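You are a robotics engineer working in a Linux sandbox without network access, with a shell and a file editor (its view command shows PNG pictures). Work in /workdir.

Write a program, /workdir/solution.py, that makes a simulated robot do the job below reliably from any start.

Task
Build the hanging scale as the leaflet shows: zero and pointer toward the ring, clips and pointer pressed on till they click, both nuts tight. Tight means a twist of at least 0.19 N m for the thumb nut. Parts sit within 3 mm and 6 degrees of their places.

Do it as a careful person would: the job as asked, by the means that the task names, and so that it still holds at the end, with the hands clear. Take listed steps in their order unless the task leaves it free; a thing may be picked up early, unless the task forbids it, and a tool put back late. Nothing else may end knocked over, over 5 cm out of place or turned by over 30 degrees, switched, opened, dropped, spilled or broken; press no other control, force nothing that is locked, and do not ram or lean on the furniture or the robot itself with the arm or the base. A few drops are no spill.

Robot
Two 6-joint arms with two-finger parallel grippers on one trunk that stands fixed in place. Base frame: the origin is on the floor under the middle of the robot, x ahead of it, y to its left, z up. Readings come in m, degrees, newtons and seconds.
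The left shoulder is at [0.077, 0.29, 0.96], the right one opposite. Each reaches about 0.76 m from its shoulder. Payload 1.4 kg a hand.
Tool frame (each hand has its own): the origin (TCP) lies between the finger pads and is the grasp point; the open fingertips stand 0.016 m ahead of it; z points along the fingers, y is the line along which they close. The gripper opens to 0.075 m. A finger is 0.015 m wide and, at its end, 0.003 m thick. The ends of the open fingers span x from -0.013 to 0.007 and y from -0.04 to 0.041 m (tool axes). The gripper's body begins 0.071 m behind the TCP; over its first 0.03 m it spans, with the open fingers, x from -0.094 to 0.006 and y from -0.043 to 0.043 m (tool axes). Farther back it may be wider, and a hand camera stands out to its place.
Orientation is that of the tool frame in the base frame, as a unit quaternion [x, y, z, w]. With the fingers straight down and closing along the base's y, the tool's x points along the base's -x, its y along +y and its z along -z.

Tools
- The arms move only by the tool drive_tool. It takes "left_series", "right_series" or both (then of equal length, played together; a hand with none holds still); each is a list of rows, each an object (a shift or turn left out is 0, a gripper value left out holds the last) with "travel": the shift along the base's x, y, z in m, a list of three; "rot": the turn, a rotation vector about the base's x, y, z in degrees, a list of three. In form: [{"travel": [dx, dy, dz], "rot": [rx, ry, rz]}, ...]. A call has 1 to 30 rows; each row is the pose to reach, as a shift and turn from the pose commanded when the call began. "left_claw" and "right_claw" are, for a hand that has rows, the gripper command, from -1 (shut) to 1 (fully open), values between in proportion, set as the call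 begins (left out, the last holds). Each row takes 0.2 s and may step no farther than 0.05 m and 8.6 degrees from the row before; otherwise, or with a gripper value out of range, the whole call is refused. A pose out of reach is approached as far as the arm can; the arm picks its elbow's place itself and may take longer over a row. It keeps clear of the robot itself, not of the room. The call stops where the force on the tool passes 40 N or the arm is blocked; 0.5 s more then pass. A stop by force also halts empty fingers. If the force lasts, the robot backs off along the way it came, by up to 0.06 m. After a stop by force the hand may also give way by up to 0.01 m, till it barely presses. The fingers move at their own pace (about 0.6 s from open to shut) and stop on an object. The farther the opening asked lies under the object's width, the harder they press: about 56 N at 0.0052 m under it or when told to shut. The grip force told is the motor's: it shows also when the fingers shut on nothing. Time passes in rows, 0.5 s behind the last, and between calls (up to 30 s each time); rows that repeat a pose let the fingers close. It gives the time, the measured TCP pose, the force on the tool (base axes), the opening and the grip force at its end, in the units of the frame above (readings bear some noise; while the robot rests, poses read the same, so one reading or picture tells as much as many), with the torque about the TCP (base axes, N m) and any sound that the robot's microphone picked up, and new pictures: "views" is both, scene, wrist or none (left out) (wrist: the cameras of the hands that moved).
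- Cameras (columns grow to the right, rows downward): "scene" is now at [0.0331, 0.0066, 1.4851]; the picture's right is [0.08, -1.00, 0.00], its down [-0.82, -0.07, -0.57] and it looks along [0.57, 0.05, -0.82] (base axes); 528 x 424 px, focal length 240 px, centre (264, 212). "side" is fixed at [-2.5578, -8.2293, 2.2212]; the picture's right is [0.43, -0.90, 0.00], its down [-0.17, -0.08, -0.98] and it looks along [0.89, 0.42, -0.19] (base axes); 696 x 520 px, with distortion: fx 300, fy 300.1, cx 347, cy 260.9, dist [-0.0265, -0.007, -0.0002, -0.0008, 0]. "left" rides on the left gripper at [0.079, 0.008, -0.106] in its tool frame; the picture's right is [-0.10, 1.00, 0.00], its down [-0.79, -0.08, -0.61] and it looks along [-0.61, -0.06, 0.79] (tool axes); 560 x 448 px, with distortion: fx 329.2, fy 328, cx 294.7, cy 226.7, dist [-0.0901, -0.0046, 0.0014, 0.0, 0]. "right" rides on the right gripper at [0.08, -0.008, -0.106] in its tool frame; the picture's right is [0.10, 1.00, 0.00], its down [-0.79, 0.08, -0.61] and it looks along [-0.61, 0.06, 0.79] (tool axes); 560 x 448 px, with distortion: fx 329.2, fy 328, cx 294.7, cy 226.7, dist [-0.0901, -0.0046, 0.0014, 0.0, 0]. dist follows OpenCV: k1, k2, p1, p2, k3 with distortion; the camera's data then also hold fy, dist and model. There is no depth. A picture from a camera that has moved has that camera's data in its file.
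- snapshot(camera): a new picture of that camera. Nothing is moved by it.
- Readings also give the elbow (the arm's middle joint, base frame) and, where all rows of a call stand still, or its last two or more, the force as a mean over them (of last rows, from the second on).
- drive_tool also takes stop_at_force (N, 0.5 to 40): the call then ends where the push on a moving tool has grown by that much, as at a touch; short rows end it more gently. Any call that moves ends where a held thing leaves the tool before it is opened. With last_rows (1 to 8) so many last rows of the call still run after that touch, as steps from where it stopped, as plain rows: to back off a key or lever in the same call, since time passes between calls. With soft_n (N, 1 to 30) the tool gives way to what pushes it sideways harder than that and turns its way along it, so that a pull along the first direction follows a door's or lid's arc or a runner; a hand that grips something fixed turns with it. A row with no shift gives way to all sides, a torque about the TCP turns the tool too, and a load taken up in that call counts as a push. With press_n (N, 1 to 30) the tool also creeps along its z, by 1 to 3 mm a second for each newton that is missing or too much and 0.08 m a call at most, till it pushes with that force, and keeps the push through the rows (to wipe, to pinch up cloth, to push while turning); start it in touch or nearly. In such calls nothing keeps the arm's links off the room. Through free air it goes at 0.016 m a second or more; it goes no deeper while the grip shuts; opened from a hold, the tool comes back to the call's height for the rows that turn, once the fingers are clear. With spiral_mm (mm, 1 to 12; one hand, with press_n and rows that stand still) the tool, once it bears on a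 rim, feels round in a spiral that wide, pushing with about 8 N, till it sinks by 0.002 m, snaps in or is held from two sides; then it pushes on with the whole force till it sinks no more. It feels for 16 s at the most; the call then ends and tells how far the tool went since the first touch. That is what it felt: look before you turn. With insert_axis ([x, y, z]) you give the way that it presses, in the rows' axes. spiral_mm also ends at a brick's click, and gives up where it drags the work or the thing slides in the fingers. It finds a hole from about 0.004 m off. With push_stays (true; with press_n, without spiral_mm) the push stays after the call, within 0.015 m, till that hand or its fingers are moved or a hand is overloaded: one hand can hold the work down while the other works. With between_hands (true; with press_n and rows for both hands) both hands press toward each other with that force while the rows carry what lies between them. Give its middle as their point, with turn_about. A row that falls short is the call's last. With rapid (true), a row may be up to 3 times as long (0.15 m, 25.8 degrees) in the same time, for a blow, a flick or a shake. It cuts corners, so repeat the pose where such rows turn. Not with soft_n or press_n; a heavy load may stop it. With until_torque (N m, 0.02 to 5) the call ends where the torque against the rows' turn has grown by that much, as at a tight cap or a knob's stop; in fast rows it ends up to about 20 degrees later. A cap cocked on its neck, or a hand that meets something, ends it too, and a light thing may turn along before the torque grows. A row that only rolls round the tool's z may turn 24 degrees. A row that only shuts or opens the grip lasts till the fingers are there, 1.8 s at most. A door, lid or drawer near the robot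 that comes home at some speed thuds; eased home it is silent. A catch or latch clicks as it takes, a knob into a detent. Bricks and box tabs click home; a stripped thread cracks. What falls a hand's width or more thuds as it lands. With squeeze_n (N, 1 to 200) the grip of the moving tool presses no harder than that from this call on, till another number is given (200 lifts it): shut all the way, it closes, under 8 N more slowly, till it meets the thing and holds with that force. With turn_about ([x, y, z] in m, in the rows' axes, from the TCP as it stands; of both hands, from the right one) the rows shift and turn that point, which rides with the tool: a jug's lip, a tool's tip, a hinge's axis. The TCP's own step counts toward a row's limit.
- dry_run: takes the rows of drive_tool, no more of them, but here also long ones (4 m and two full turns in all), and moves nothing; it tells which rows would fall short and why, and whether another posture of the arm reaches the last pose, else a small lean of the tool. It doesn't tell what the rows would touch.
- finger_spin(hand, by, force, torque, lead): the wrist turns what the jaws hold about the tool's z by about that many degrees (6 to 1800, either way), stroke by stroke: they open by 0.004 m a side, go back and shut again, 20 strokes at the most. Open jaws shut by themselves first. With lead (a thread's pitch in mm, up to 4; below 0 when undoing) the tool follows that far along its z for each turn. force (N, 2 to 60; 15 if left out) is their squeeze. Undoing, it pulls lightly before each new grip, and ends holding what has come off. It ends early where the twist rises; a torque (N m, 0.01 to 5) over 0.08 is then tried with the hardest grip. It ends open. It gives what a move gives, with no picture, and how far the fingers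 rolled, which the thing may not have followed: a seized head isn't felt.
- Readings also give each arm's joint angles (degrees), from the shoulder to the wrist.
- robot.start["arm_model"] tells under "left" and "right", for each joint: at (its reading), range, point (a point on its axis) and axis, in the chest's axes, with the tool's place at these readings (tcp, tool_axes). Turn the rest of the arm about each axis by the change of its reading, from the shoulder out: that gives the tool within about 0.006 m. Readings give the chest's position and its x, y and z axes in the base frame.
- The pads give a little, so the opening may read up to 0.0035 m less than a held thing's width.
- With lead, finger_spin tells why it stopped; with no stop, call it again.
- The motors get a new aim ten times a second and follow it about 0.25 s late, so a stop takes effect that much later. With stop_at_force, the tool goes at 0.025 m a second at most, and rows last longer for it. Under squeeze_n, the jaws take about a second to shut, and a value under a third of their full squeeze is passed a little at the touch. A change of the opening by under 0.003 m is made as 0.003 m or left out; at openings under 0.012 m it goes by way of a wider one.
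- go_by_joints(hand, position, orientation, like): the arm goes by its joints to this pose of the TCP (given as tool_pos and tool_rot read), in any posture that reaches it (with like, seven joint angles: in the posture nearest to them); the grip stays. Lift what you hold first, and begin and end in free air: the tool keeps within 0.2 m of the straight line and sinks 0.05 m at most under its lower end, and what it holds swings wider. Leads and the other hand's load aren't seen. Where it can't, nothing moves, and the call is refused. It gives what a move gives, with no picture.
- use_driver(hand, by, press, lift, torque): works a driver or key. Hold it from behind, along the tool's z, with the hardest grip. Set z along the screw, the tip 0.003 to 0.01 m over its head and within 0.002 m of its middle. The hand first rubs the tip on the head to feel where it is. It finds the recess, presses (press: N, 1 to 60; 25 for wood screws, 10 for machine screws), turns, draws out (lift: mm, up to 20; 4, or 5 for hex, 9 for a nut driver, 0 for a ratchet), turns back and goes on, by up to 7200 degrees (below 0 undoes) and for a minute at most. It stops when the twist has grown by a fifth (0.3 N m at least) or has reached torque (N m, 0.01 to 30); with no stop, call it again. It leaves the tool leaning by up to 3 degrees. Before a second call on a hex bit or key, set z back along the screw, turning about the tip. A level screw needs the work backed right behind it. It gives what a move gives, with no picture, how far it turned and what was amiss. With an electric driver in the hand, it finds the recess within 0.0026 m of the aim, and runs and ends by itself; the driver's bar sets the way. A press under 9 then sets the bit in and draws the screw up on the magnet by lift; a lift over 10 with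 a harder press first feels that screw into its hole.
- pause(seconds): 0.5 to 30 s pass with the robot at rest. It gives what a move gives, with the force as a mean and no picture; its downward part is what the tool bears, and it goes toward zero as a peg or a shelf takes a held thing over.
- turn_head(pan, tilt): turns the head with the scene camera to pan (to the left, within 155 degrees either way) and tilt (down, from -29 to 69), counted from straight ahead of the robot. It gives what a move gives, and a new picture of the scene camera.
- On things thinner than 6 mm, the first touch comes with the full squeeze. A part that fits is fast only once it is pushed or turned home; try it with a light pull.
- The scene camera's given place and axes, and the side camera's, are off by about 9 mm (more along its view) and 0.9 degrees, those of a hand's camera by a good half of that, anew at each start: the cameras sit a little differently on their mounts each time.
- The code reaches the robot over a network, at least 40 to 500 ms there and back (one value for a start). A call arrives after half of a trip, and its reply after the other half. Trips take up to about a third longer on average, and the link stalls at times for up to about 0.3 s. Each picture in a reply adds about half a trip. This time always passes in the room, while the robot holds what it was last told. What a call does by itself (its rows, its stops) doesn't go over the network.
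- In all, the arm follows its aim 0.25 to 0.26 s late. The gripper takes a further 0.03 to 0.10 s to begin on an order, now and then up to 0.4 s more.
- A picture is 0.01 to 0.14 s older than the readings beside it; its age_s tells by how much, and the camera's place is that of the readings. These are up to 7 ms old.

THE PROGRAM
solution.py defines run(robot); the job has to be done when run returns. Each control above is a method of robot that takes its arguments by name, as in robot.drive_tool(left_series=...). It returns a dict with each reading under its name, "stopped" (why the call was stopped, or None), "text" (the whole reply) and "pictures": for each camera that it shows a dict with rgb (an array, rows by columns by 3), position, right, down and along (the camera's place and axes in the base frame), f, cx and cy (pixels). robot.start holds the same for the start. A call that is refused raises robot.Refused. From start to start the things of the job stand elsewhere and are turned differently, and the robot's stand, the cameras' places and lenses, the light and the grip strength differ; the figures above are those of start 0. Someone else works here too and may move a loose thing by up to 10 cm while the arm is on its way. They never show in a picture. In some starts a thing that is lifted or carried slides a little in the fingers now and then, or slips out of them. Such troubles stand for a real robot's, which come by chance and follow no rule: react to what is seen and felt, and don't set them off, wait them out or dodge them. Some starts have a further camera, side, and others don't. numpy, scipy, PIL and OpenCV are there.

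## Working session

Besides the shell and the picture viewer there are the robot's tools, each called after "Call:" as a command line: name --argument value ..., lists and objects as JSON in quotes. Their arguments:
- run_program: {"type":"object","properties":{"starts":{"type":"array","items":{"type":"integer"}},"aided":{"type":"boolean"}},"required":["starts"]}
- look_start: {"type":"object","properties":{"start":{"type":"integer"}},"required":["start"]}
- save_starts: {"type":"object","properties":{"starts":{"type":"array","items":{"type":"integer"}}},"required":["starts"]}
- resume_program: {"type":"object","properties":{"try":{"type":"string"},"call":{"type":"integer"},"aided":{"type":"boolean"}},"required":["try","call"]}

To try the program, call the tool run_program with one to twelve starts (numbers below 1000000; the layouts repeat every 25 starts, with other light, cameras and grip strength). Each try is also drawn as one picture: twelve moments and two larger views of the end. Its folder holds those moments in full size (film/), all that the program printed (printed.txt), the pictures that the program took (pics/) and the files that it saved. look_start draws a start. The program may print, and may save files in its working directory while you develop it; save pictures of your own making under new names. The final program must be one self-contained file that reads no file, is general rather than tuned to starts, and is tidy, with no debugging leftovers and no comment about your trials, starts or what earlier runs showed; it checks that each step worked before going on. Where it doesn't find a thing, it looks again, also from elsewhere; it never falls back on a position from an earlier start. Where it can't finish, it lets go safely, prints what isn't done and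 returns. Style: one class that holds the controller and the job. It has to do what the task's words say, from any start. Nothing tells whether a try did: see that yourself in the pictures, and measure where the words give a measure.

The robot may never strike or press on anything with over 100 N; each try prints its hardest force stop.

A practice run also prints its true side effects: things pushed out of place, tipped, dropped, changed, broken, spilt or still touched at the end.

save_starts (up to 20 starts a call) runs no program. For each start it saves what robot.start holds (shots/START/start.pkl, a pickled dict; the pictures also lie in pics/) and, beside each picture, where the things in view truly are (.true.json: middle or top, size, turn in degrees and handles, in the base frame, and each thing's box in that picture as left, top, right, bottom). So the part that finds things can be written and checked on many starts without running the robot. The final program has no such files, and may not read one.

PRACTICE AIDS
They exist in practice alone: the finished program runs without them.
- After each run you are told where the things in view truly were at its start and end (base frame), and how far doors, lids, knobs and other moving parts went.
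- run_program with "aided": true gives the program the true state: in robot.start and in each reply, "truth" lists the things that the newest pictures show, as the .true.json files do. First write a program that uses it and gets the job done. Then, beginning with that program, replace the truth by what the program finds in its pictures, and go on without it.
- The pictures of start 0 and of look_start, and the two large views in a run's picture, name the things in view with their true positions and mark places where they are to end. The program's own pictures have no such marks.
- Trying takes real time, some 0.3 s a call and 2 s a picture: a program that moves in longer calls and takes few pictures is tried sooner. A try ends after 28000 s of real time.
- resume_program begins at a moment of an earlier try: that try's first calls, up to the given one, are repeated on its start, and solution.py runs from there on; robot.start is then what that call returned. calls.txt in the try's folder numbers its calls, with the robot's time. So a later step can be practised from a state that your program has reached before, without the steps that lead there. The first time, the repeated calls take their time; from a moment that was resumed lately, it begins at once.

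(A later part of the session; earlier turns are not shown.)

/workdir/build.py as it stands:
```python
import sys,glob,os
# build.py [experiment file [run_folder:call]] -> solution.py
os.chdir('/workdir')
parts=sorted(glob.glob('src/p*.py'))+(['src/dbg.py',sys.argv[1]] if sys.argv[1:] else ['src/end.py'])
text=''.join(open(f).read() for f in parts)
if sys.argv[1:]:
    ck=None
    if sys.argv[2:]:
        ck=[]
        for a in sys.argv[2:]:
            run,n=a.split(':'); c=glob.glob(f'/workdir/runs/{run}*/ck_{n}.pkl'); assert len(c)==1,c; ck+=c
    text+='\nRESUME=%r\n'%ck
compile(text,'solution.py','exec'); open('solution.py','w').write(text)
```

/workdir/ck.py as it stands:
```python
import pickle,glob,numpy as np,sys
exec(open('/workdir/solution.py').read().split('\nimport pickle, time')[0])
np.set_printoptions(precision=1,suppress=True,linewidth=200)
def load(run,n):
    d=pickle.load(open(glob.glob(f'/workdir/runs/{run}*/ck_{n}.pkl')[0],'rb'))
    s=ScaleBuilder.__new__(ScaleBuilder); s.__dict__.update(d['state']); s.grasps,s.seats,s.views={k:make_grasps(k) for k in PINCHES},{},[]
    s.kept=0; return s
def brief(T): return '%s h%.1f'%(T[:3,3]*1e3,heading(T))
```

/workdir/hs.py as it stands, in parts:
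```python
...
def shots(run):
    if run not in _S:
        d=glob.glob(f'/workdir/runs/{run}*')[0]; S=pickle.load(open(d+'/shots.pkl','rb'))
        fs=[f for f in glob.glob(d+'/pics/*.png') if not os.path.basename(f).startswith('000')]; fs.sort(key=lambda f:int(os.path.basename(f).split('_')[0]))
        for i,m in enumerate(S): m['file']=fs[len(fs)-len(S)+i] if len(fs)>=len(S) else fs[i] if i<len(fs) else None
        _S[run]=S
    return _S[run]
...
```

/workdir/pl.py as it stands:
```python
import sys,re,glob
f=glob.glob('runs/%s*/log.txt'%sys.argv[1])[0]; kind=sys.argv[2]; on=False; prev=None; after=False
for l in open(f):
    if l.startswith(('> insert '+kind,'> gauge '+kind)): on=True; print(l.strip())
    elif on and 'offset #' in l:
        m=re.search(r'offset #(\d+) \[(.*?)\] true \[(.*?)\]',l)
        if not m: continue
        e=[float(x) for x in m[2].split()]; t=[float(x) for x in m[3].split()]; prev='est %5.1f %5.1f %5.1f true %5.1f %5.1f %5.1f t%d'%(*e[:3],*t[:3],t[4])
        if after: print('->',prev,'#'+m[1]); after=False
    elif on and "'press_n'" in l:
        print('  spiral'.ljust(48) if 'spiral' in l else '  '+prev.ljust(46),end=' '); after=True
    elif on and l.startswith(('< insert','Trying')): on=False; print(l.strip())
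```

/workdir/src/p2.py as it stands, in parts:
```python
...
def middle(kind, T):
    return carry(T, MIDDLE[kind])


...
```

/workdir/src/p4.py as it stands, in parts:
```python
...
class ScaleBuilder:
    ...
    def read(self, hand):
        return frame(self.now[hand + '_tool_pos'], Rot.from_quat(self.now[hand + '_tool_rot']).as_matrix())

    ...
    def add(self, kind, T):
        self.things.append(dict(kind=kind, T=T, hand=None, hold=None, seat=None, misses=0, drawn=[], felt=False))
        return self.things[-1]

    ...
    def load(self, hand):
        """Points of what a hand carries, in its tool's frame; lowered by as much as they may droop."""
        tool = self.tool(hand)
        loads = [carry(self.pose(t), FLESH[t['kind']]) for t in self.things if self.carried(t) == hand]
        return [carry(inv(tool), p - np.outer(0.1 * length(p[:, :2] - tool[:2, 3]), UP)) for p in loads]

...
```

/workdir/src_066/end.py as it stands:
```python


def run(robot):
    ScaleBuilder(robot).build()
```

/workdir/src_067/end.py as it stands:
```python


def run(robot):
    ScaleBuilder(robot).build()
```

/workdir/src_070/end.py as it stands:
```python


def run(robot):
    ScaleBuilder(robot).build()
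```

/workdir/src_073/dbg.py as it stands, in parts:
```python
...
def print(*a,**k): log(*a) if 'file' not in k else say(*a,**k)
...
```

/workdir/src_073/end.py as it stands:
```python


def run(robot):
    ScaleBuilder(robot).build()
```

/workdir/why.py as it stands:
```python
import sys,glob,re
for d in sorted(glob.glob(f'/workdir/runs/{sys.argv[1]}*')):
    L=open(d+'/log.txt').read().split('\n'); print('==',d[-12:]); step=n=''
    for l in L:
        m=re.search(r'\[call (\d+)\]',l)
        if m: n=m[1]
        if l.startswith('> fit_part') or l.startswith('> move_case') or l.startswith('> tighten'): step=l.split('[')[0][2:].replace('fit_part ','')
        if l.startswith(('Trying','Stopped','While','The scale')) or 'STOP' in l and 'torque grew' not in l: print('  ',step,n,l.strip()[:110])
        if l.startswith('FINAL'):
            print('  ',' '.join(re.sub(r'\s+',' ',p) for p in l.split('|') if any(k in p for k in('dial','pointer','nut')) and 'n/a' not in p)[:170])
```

Call:
resume_program --try "runs/073_start223" --call 480 --aided true

```text
start 223: the program ran to its end; ended at 970 s after 41 calls; force stops 0; side effects: none; picture: runs/075_start223/film.png
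truly, at the start (base frame, m): ring hanger middle [0.442, -0.205, 0.748], turned -164.0 degrees; hook bar middle [0.616, -0.114, 0.748], turned 84.0 degrees; coil spring middle [0.438, -0.001, 0.746], turned -16.0 degrees; coil spring middle [0.426, 0.194, 0.746], turned 140.0 degrees; brass pinion middle [0.47, 0.345, 0.778], turned -90.0 degrees; bearing bridge middle [0.449, 0.46, 0.759], turned -79.0 degrees; scale dial middle [0.753, -0.302, 0.745], turned 46.0 degrees; glazed cover middle [0.785, 0.478, 0.755], turned 150.0 degrees; scale pointer middle [0.492, -0.354, 0.746], turned -101.0 degrees; push clip middle [0.516, 0.355, 0.746], turned -53.0 degrees; thumb nut middle [0.592, 0.408, 0.753], turned -148.0 degrees; push clip middle [0.371, 0.381, 0.746], turned 78.0 degrees; thumb nut middle [0.578, 0.323, 0.753], turned -60.0 degrees; scale case middle [0.575, 0.15, 0.791], turned -90.0 degrees
truly, at the end (base frame, m): ring hanger middle [0.482, -0.06, 0.752], turned -119.0 degrees; hook bar middle [0.35, 0.017, 0.752], turned -121.0 degrees; brass pinion middle [0.402, -0.014, 0.774], turned -135.0 degrees; scale dial middle [0.402, -0.015, 0.787], turned -121.0 degrees; glazed cover middle [0.785, 0.478, 0.755], turned 150.0 degrees; scale pointer middle [0.421, -0.026, 0.803], turned -121.0 degrees; thumb nut middle [0.592, 0.408, 0.753], turned -148.0 degrees; thumb nut middle [0.578, 0.323, 0.753], turned -60.0 degrees; scale case middle [0.402, -0.014, 0.773], turned -120.0 degrees
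14 views, clock 969 calls 521 cpu 4 MB 144
```

```bash
cd /workdir && python pl.py 074_start216 pointer; python pl.py 075_start223 pointer; grep -E "RELEASE|bear|Trying" runs/074_start216/log.txt runs/075_start223/log.txt | cut -c1-200
```

```text
> gauge pointer [call 629]
  est  -0.8  -0.1   9.0 true   0.2  -1.0  12.1 t1 -> est  -0.7   0.5  -4.2 true   0.2  -1.0   0.1 t1 #643
> insert pointer [call 645]
  est  -0.3  -0.2  10.5 true  -0.2   2.0  10.0 t1 -> est  -0.7  -0.9   5.8 true  -1.2   1.6   5.0 t2 #653
  est   0.6   0.6  10.5 true   1.2   3.7   9.0 t1 -> est   0.1  -1.1   0.3 true  -0.3   1.1   0.0 t2 #677
< insert None
> gauge pointer [call 491]
  est  -0.0   0.7   8.5 true  -0.2   3.1   8.0 t1 -> est  -0.0   0.7  -0.4 true  -1.4   2.6   0.0 t1 #501
> insert pointer [call 503]
  est   0.4  -0.1   9.7 true  -1.1   2.7   8.0 t1 -> est  -0.4   0.3  -0.0 true  -1.4   1.3  -1.0 t2 #517
< insert None
runs/074_start216/log.txt:  bear 678 [ -0.  -0. -10.] moved [-0.8  0.2 -0.8 -0.1  0.1  0.1] F [4.5 4.7 5.4] heard: snap
runs/074_start216/log.txt:RELEASE pointer #681 est [ 0.2 -0.1  0.6] true [-1.2  1.6 -1.   1.   0. ]
runs/075_start223/log.txt:  bear 518 [ -0.  -0. -10.] moved [ 0.2 -0.2 -1.   0.1  0.1 -0. ] F [-3.4 -2.9  4.7] heard: snap
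runs/075_start223/log.txt:RELEASE pointer #521 est [ 0.1  0.3 -0.6] true [-0.6  1.8 -1.  -1.   0. ]
```

```bash
cd /workdir && cp -r src src_076 && python build.py exp/full.py
cat exp/full.py
```

```text
def experiment(s): s.build(); final(s)
```

Call:
run_program --starts '[228,229,230,231,232,233,234,235,236,237,238,239]' --aided true

```text
start 228: the program ran to its end; ended at 2032 s after 1187 calls; force stops 0; side effects: none; picture: runs/076_start228/film.png
truly, at the start (base frame, m): ring hanger middle [0.482, -0.264, 0.748], turned 27.0 degrees; hook bar middle [0.753, -0.203, 0.748], turned -83.0 degrees; coil spring middle [0.465, 0.113, 0.746], turned -82.0 degrees; coil spring middle [0.453, -0.414, 0.746], turned 11.0 degrees; brass pinion middle [0.52, 0.195, 0.778], turned -90.0 degrees; bearing bridge middle [0.5, 0.339, 0.757], turned -75.0 degrees; scale dial middle [0.72, -0.37, 0.745], turned -96.0 degrees; glazed cover middle [0.705, 0.351, 0.755], turned 98.0 degrees; scale pointer middle [0.577, -0.473, 0.746], turned -40.0 degrees; push clip middle [0.429, 0.247, 0.746], turned 103.0 degrees; thumb nut middle [0.419, 0.356, 0.753], turned -55.0 degrees; push clip middle [0.446, 0.188, 0.754], turned 46.0 degrees; thumb nut middle [0.485, 0.507, 0.753], turned -104.0 degrees
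truly, at the end (base frame, m): hook bar middle [0.416, -0.26, 0.752], turned -80.0 degrees; scale dial middle [0.476, -0.249, 0.787], turned -80.0 degrees; glazed cover middle [0.476, -0.25, 0.801], turned 100.0 degrees; scale pointer middle [0.497, -0.246, 0.803], turned -80.0 degrees; thumb nut middle [0.458, -0.145, 0.812], turned -83.0 degrees; thumb nut middle [0.493, -0.354, 0.812], turned -139.0 degrees; scale case middle [0.475, -0.249, 0.773], turned -80.0 degrees
325 views, clock 2032 calls 1187 cpu 183 MB 217

start 229: the program ran to its end; ended at 1783 s after 1103 calls; force stops 0; side effects: none; picture: runs/076_start229/film.png
truly, at the start (base frame, m): ring hanger middle [0.418, -0.323, 0.748], turned -2.0 degrees; hook bar middle [0.71, -0.263, 0.748], turned -9.0 degrees; coil spring middle [0.404, -0.101, 0.746], turned -51.0 degrees; coil spring middle [0.429, -0.173, 0.746], turned -83.0 degrees; brass pinion middle [0.47, 0.195, 0.778], turned -90.0 degrees; bearing bridge middle [0.451, 0.287, 0.759], turned -91.0 degrees; scale dial middle [0.656, -0.489, 0.745], turned -146.0 degrees; glazed cover middle [0.739, 0.328, 0.755], turned 81.0 degrees; scale pointer middle [0.434, -0.474, 0.746], turned -3.0 degrees; push clip middle [0.456, 0.018, 0.746], turned -31.0 degrees; thumb nut middle [0.408, 0.066, 0.753], turned -104.0 degrees; thumb nut middle [0.411, 0.006, 0.753], turned -111.0 degrees; scale case middle [0.575, 0.0, 0.791], turned -90.0 degrees
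truly, at the end (base frame, m): ring hanger middle [0.485, -0.238, 0.752], turned -45.0 degrees; hook bar middle [0.377, -0.347, 0.752], turned -45.0 degrees; brass pinion middle [0.419, -0.304, 0.774], turned -90.0 degrees; scale dial middle [0.419, -0.305, 0.787], turned -44.0 degrees; glazed cover middle [0.42, -0.305, 0.801], turned -45.0 degrees; scale pointer middle [0.434, -0.289, 0.803], turned -44.0 degrees; thumb nut middle [0.344, -0.229, 0.812], turned -56.0 degrees; thumb nut middle [0.494, -0.379, 0.812], turned -84.0 degrees; scale case middle [0.419, -0.304, 0.773], turned -45.0 degrees
309 views, clock 1783 calls 1103 cpu 172 MB 234

start 230: the program ran to its end; ended at 2873 s after 1351 calls; force stops 0; side effects: none; picture: runs/076_start230/film.png
truly, at the start (base frame, m): ring hanger middle [0.492, -0.31, 0.748], turned -88.0 degrees; hook bar middle [0.732, -0.233, 0.748], turned -112.0 degrees; coil spring middle [0.472, -0.121, 0.746], turned 52.0 degrees; coil spring middle [0.521, -0.202, 0.746], turned -98.0 degrees; brass pinion middle [0.52, 0.195, 0.778], turned -90.0 degrees; bearing bridge middle [0.507, 0.345, 0.76], turned -89.0 degrees; scale dial middle [0.724, -0.463, 0.745], turned 54.0 degrees; glazed cover middle [0.711, 0.366, 0.755], turned 104.0 degrees; scale pointer middle [0.541, -0.474, 0.746], turned 106.0 degrees; push clip middle [0.483, 0.225, 0.754], turned 131.0 degrees; thumb nut middle [0.75, 0.072, 0.753], turned -46.0 degrees; push clip middle [0.468, 0.501, 0.746], turned -165.0 degrees; thumb nut middle [0.48, -0.017, 0.753], turned 128.0 degrees; scale case middle [0.625, 0.0, 0.791], turned -90.0 degrees
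truly, at the end (base frame, m): ring hanger middle [0.493, -0.019, 0.752], turned -135.0 degrees; hook bar middle [0.385, 0.09, 0.752], turned -135.0 degrees; scale dial middle [0.428, 0.047, 0.787], turned -135.0 degrees; glazed cover middle [0.428, 0.047, 0.801], turned -135.0 degrees; scale pointer middle [0.443, 0.031, 0.803], turned -135.0 degrees; thumb nut middle [0.784, 0.073, 0.756], turned -171.0 degrees; thumb nut middle [0.502, 0.122, 0.812], turned -159.0 degrees
402 views, clock 2873 calls 1351 cpu 224 MB 225

start 231: the program ran to its end; ended at 2313 s after 1390 calls; force stops 0; side effects: none; picture: runs/076_start231/film.png
truly, at the start (base frame, m): ring hanger middle [0.559, -0.208, 0.748], turned 122.0 degrees; hook bar middle [0.748, -0.181, 0.748], turned 43.0 degrees; coil spring middle [0.456, -0.06, 0.746], turned -53.0 degrees; coil spring middle [0.458, 0.089, 0.746], turned 84.0 degrees; brass pinion middle [0.52, 0.245, 0.778], turned -90.0 degrees; bearing bridge middle [0.52, 0.392, 0.76], turned -90.0 degrees; scale dial middle [0.739, -0.416, 0.745], turned -18.0 degrees; glazed cover middle [0.777, 0.4, 0.755], turned -160.0 degrees; scale pointer middle [0.487, -0.379, 0.746], turned -144.0 degrees; push clip middle [0.472, 0.322, 0.754], turned -58.0 degrees; thumb nut middle [0.46, 0.217, 0.754], turned -86.0 degrees; push clip middle [0.438, 0.154, 0.746], turned -180.0 degrees; thumb nut middle [0.48, 0.012, 0.753], turned -172.0 degrees; scale case middle [0.625, 0.05, 0.791], turned -90.0 degrees
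truly, at the end (base frame, m): ring hanger middle [0.49, 0.025, 0.752], turned -159.0 degrees; hook bar middle [0.435, 0.168, 0.752], turned -159.0 degrees; scale dial middle [0.456, 0.112, 0.787], turned -159.0 degrees; glazed cover middle [0.456, 0.111, 0.801], turned -159.0 degrees; scale pointer middle [0.464, 0.091, 0.803], turned -160.0 degrees; thumb nut middle [0.555, 0.15, 0.812], turned 98.0 degrees; thumb nut middle [0.357, 0.073, 0.812], turned -134.0 degrees; scale case middle [0.456, 0.111, 0.773], turned -159.0 degrees
356 views, clock 2313 calls 1390 cpu 191 MB 223

start 232: the program ran to its end; ended at 2673 s after 1328 calls; force stops 0; side effects: none; picture: runs/076_start232/film.png
truly, at the start (base frame, m): ring hanger middle [0.508, -0.322, 0.748], turned -4.0 degrees; hook bar middle [0.677, -0.221, 0.748], turned -97.0 degrees; coil spring middle [0.462, -0.171, 0.746], turned 39.0 degrees; coil spring middle [0.451, -0.03, 0.746], turned 155.0 degrees; brass pinion middle [0.52, 0.195, 0.778], turned -90.0 degrees; bearing bridge middle [0.52, 0.342, 0.76], turned -90.0 degrees; scale dial middle [0.726, -0.42, 0.745], turned -158.0 degrees; glazed cover middle [0.753, 0.272, 0.755], turned -106.0 degrees; scale pointer middle [0.593, -0.447, 0.746], turned 178.0 degrees; push clip middle [0.503, 0.107, 0.746], turned 79.0 degrees; thumb nut middle [0.416, 0.373, 0.753], turned 52.0 degrees; push clip middle [0.571, 0.222, 0.746], turned 143.0 degrees; thumb nut middle [0.507, 0.453, 0.753], turned -1.0 degrees; scale case middle [0.625, 0.0, 0.791], turned -90.0 degrees
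truly, at the end (base frame, m): hook bar middle [0.389, -0.27, 0.752], turned -90.0 degrees; scale dial middle [0.449, -0.27, 0.787], turned -91.0 degrees; glazed cover middle [0.45, -0.269, 0.801], turned 90.0 degrees; scale pointer middle [0.471, -0.271, 0.803], turned -91.0 degrees; thumb nut middle [0.449, -0.164, 0.812], turned -120.0 degrees; thumb nut middle [0.449, -0.376, 0.812], turned -101.0 degrees; scale case middle [0.449, -0.27, 0.773], turned -90.0 degrees
358 views, clock 2673 calls 1328 cpu 186 MB 224

start 233: the program ran to its end; ended at 2407 s after 1297 calls; force stops 0; side effects: none; picture: runs/076_start233/film.png
truly, at the start (base frame, m): ring hanger middle [0.47, -0.483, 0.748], turned -102.0 degrees; hook bar middle [0.637, -0.154, 0.748], turned -95.0 degrees; coil spring middle [0.464, -0.037, 0.746], turned 0.0 degrees; coil spring middle [0.47, -0.165, 0.746], turned -128.0 degrees; brass pinion middle [0.47, 0.245, 0.778], turned -90.0 degrees; bearing bridge middle [0.47, 0.392, 0.76], turned -90.0 degrees; scale dial middle [0.703, -0.355, 0.745], turned 143.0 degrees; glazed cover middle [0.745, 0.417, 0.755], turned -63.0 degrees; scale pointer middle [0.44, -0.353, 0.746], turned 125.0 degrees; push clip middle [0.47, 0.524, 0.746], turned -151.0 degrees; thumb nut middle [0.423, 0.216, 0.761], turned -106.0 degrees; push clip middle [0.422, 0.273, 0.754], turned -132.0 degrees; thumb nut middle [0.418, 0.412, 0.761], turned 151.0 degrees; scale case middle [0.575, 0.05, 0.791], turned -90.0 degrees
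truly, at the end (base frame, m): ring hanger middle [0.459, -0.067, 0.752], turned -141.0 degrees; hook bar middle [0.359, 0.049, 0.752], turned -138.0 degrees; scale dial middle [0.399, 0.002, 0.787], turned -140.0 degrees; glazed cover middle [0.399, 0.003, 0.801], turned 42.0 degrees; scale pointer middle [0.413, -0.014, 0.803], turned -139.0 degrees; thumb nut middle [0.478, 0.073, 0.812], turned 162.0 degrees; thumb nut middle [0.319, -0.067, 0.812], turned -94.0 degrees
358 views, clock 2407 calls 1297 cpu 202 MB 226

start 234: the program ran to its end; ended at 2111 s after 1029 calls; force stops 0; side effects: none; picture: runs/076_start234/film.png
truly, at the start (base frame, m): ring hanger middle [0.528, -0.372, 0.748], turned -17.0 degrees; hook bar middle [0.676, -0.2, 0.748], turned -92.0 degrees; coil spring middle [0.716, -0.007, 0.746], turned -160.0 degrees; coil spring middle [0.418, -0.062, 0.746], turned 85.0 degrees; brass pinion middle [0.47, 0.195, 0.778], turned -90.0 degrees; bearing bridge middle [0.436, 0.342, 0.751], turned -93.0 degrees; scale dial middle [0.707, -0.436, 0.745], turned -95.0 degrees; glazed cover middle [0.637, 0.371, 0.755], turned 72.0 degrees; scale pointer middle [0.541, -0.503, 0.746], turned 17.0 degrees; push clip middle [0.374, 0.394, 0.746], turned -132.0 degrees; thumb nut middle [0.478, 0.473, 0.753], turned -178.0 degrees; push clip middle [0.432, 0.509, 0.746], turned 166.0 degrees; thumb nut middle [0.394, 0.115, 0.753], turned -10.0 degrees; scale case middle [0.575, 0.0, 0.791], turned -90.0 degrees
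truly, at the end (base frame, m): ring hanger middle [0.515, -0.212, 0.752], turned -80.0 degrees; hook bar middle [0.364, -0.238, 0.752], turned -81.0 degrees; brass pinion middle [0.424, -0.227, 0.774], turned -80.0 degrees; scale dial middle [0.423, -0.228, 0.787], turned -81.0 degrees; glazed cover middle [0.424, -0.228, 0.801], turned -80.0 degrees; scale pointer middle [0.445, -0.224, 0.803], turned -81.0 degrees; thumb nut middle [0.406, -0.123, 0.812], turned -139.0 degrees; thumb nut middle [0.441, -0.332, 0.812], turned -173.0 degrees; scale case middle [0.424, -0.227, 0.773], turned -81.0 degrees
286 views, clock 2111 calls 1029 cpu 147 MB 217

start 235: the program ran to its end; ended at 1370 s after 801 calls; force stops 0; side effects: none; picture: runs/076_start235/film.png
truly, at the start (base frame, m): ring hanger middle [0.48, -0.231, 0.748], turned -168.0 degrees; hook bar middle [0.618, -0.1, 0.748], turned -88.0 degrees; coil spring middle [0.429, -0.101, 0.746], turned -71.0 degrees; coil spring middle [0.443, 0.012, 0.746], turned 22.0 degrees; brass pinion middle [0.47, 0.295, 0.778], turned -90.0 degrees; bearing bridge middle [0.461, 0.386, 0.759], turned -85.0 degrees; scale dial middle [0.766, -0.333, 0.745], turned -18.0 degrees; glazed cover middle [0.689, 0.474, 0.755], turned -49.0 degrees; scale pointer middle [0.428, -0.372, 0.746], turned 173.0 degrees; push clip middle [0.408, 0.148, 0.746], turned -44.0 degrees; thumb nut middle [0.424, 0.196, 0.753], turned 159.0 degrees; push clip middle [0.402, 0.241, 0.746], turned -144.0 degrees; thumb nut middle [0.352, 0.317, 0.753], turned 150.0 degrees; scale case middle [0.575, 0.1, 0.791], turned -90.0 degrees
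truly, at the end (base frame, m): hook bar middle [0.339, 0.02, 0.752], turned -120.0 degrees; scale dial middle [0.392, -0.009, 0.787], turned -121.0 degrees; glazed cover middle [0.392, -0.01, 0.801], turned -120.0 degrees; scale pointer middle [0.411, -0.021, 0.803], turned -120.0 degrees; thumb nut middle [0.424, 0.196, 0.753], turned 159.0 degrees; thumb nut middle [0.58, 0.44, 0.751], turned 30.0 degrees
274 views, clock 1370 calls 801 cpu 232 MB 252

start 236: the program ran to its end; ended at 1959 s after 1223 calls; force stops 0; side effects: none; picture: runs/076_start236/film.png
truly, at the start (base frame, m): ring hanger middle [0.402, -0.275, 0.748], turned 110.0 degrees; hook bar middle [0.567, -0.281, 0.748], turned -106.0 degrees; coil spring middle [0.401, -0.175, 0.746], turned -100.0 degrees; coil spring middle [0.435, -0.046, 0.746], turned -31.0 degrees; brass pinion middle [0.47, 0.145, 0.778], turned -90.0 degrees; bearing bridge middle [0.45, 0.243, 0.759], turned -95.0 degrees; scale dial middle [0.619, -0.462, 0.745], turned 19.0 degrees; glazed cover middle [0.693, 0.238, 0.755], turned -81.0 degrees; scale pointer middle [0.423, -0.523, 0.746], turned 45.0 degrees; thumb nut middle [0.359, 0.002, 0.753], turned -63.0 degrees; push clip middle [0.446, 0.029, 0.746], turned -180.0 degrees; thumb nut middle [0.362, -0.111, 0.753], turned 123.0 degrees; scale case middle [0.575, -0.05, 0.791], turned -90.0 degrees
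truly, at the end (base frame, m): ring hanger middle [0.36, 0.103, 0.752], turned 22.0 degrees; hook bar middle [0.418, -0.039, 0.752], turned 22.0 degrees; scale dial middle [0.395, 0.018, 0.787], turned 21.0 degrees; glazed cover middle [0.394, 0.017, 0.801], turned 23.0 degrees; scale pointer middle [0.387, 0.038, 0.803], turned 21.0 degrees; thumb nut middle [0.297, -0.023, 0.812], turned -35.0 degrees; thumb nut middle [0.493, 0.057, 0.812], turned -149.0 degrees
327 views, clock 1959 calls 1223 cpu 198 MB 220

start 237: the program ran to its end; ended at 1844 s after 1208 calls; force stops 0; side effects: none; picture: runs/076_start237/film.png
truly, at the start (base frame, m): ring hanger middle [0.419, -0.278, 0.748], turned -88.0 degrees; hook bar middle [0.71, -0.206, 0.748], turned 38.0 degrees; coil spring middle [0.446, -0.08, 0.746], turned 123.0 degrees; coil spring middle [0.431, 0.084, 0.746], turned -123.0 degrees; brass pinion middle [0.47, 0.245, 0.778], turned -90.0 degrees; bearing bridge middle [0.462, 0.364, 0.76], turned -95.0 degrees; scale dial middle [0.71, -0.402, 0.745], turned 1.0 degrees; glazed cover middle [0.725, 0.401, 0.755], turned -157.0 degrees; scale pointer middle [0.427, -0.148, 0.746], turned -95.0 degrees; push clip middle [0.431, 0.459, 0.754], turned -130.0 degrees; thumb nut middle [0.403, -0.007, 0.753], turned -163.0 degrees; push clip middle [0.609, 0.218, 0.746], turned 130.0 degrees; thumb nut middle [0.372, 0.296, 0.753], turned -82.0 degrees; scale case middle [0.575, 0.05, 0.791], turned -90.0 degrees
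truly, at the end (base frame, m): ring hanger middle [0.437, 0.01, 0.752], turned -151.0 degrees; hook bar middle [0.361, 0.144, 0.752], turned -151.0 degrees; scale dial middle [0.392, 0.092, 0.787], turned -150.0 degrees; glazed cover middle [0.39, 0.091, 0.801], turned 30.0 degrees; scale pointer middle [0.402, 0.072, 0.803], turned -150.0 degrees; thumb nut middle [0.483, 0.144, 0.812], turned -177.0 degrees; thumb nut middle [0.299, 0.038, 0.812], turned 62.0 degrees; scale case middle [0.391, 0.091, 0.773], turned -150.0 degrees
335 views, clock 1844 calls 1208 cpu 163 MB 230

start 238: the program ran to its end; ended at 2038 s after 1314 calls; force stops 0; side effects: none; picture: runs/076_start238/film.png
truly, at the start (base frame, m): ring hanger middle [0.506, -0.126, 0.748], turned 156.0 degrees; hook bar middle [0.718, -0.108, 0.748], turned -76.0 degrees; coil spring middle [0.489, 0.001, 0.746], turned -88.0 degrees; coil spring middle [0.484, -0.28, 0.746], turned -3.0 degrees; brass pinion middle [0.52, 0.295, 0.778], turned -90.0 degrees; bearing bridge middle [0.481, 0.386, 0.751], turned -86.0 degrees; scale dial middle [0.624, -0.337, 0.745], turned -94.0 degrees; glazed cover middle [0.77, 0.445, 0.755], turned 43.0 degrees; scale pointer middle [0.502, -0.458, 0.746], turned 89.0 degrees; push clip middle [0.424, 0.294, 0.746], turned -63.0 degrees; thumb nut middle [0.464, 0.485, 0.761], turned -7.0 degrees; push clip middle [0.645, 0.251, 0.746], turned 113.0 degrees; thumb nut middle [0.501, 0.173, 0.753], turned -36.0 degrees
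truly, at the end (base frame, m): ring hanger middle [0.543, -0.064, 0.752], turned -116.0 degrees; hook bar middle [0.405, 0.005, 0.752], turned -117.0 degrees; scale dial middle [0.46, -0.023, 0.787], turned -116.0 degrees; glazed cover middle [0.459, -0.023, 0.801], turned -116.0 degrees; scale pointer middle [0.479, -0.033, 0.803], turned -117.0 degrees; thumb nut middle [0.506, 0.073, 0.812], turned 40.0 degrees; thumb nut middle [0.412, -0.117, 0.812], turned 4.0 degrees
368 views, clock 2038 calls 1314 cpu 202 MB 234

start 239: the program ran to its end; ended at 2041 s after 1127 calls; force stops 0; side effects: none; picture: runs/076_start239/film.png
truly, at the start (base frame, m): ring hanger middle [0.579, -0.335, 0.748], turned 15.0 degrees; hook bar middle [0.711, -0.197, 0.748], turned -81.0 degrees; coil spring middle [0.492, -0.328, 0.746], turned -170.0 degrees; coil spring middle [0.501, -0.162, 0.746], turned 3.0 degrees; brass pinion middle [0.57, 0.195, 0.778], turned -90.0 degrees; bearing bridge middle [0.551, 0.292, 0.759], turned -82.0 degrees; scale dial middle [0.739, -0.424, 0.745], turned -89.0 degrees; glazed cover middle [0.779, 0.417, 0.755], turned 77.0 degrees; scale pointer middle [0.526, -0.523, 0.746], turned 119.0 degrees; push clip middle [0.469, 0.32, 0.746], turned 14.0 degrees; thumb nut middle [0.507, 0.51, 0.753], turned 31.0 degrees; push clip middle [0.53, 0.113, 0.746], turned 62.0 degrees; thumb nut middle [0.522, 0.045, 0.753], turned -66.0 degrees
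truly, at the end (base frame, m): ring hanger middle [0.578, -0.175, 0.752], turned -73.0 degrees; hook bar middle [0.431, -0.219, 0.752], turned -74.0 degrees; coil spring middle [0.502, -0.233, 0.753], turned -74.0 degrees; coil spring middle [0.483, -0.169, 0.753], turned -74.0 degrees; brass pinion middle [0.489, -0.202, 0.774], turned -27.0 degrees; bearing bridge middle [0.49, -0.202, 0.765], turned 106.0 degrees; scale dial middle [0.49, -0.201, 0.787], turned -74.0 degrees; glazed cover middle [0.49, -0.202, 0.801], turned -74.0 degrees; scale pointer middle [0.511, -0.196, 0.803], turned -74.0 degrees; thumb nut middle [0.519, -0.304, 0.812], turned -138.0 degrees; thumb nut middle [0.459, -0.1, 0.812], turned -73.0 degrees; scale case middle [0.489, -0.202, 0.773], turned -74.0 degrees
312 views, clock 2041 calls 1127 cpu 167 MB 224
```

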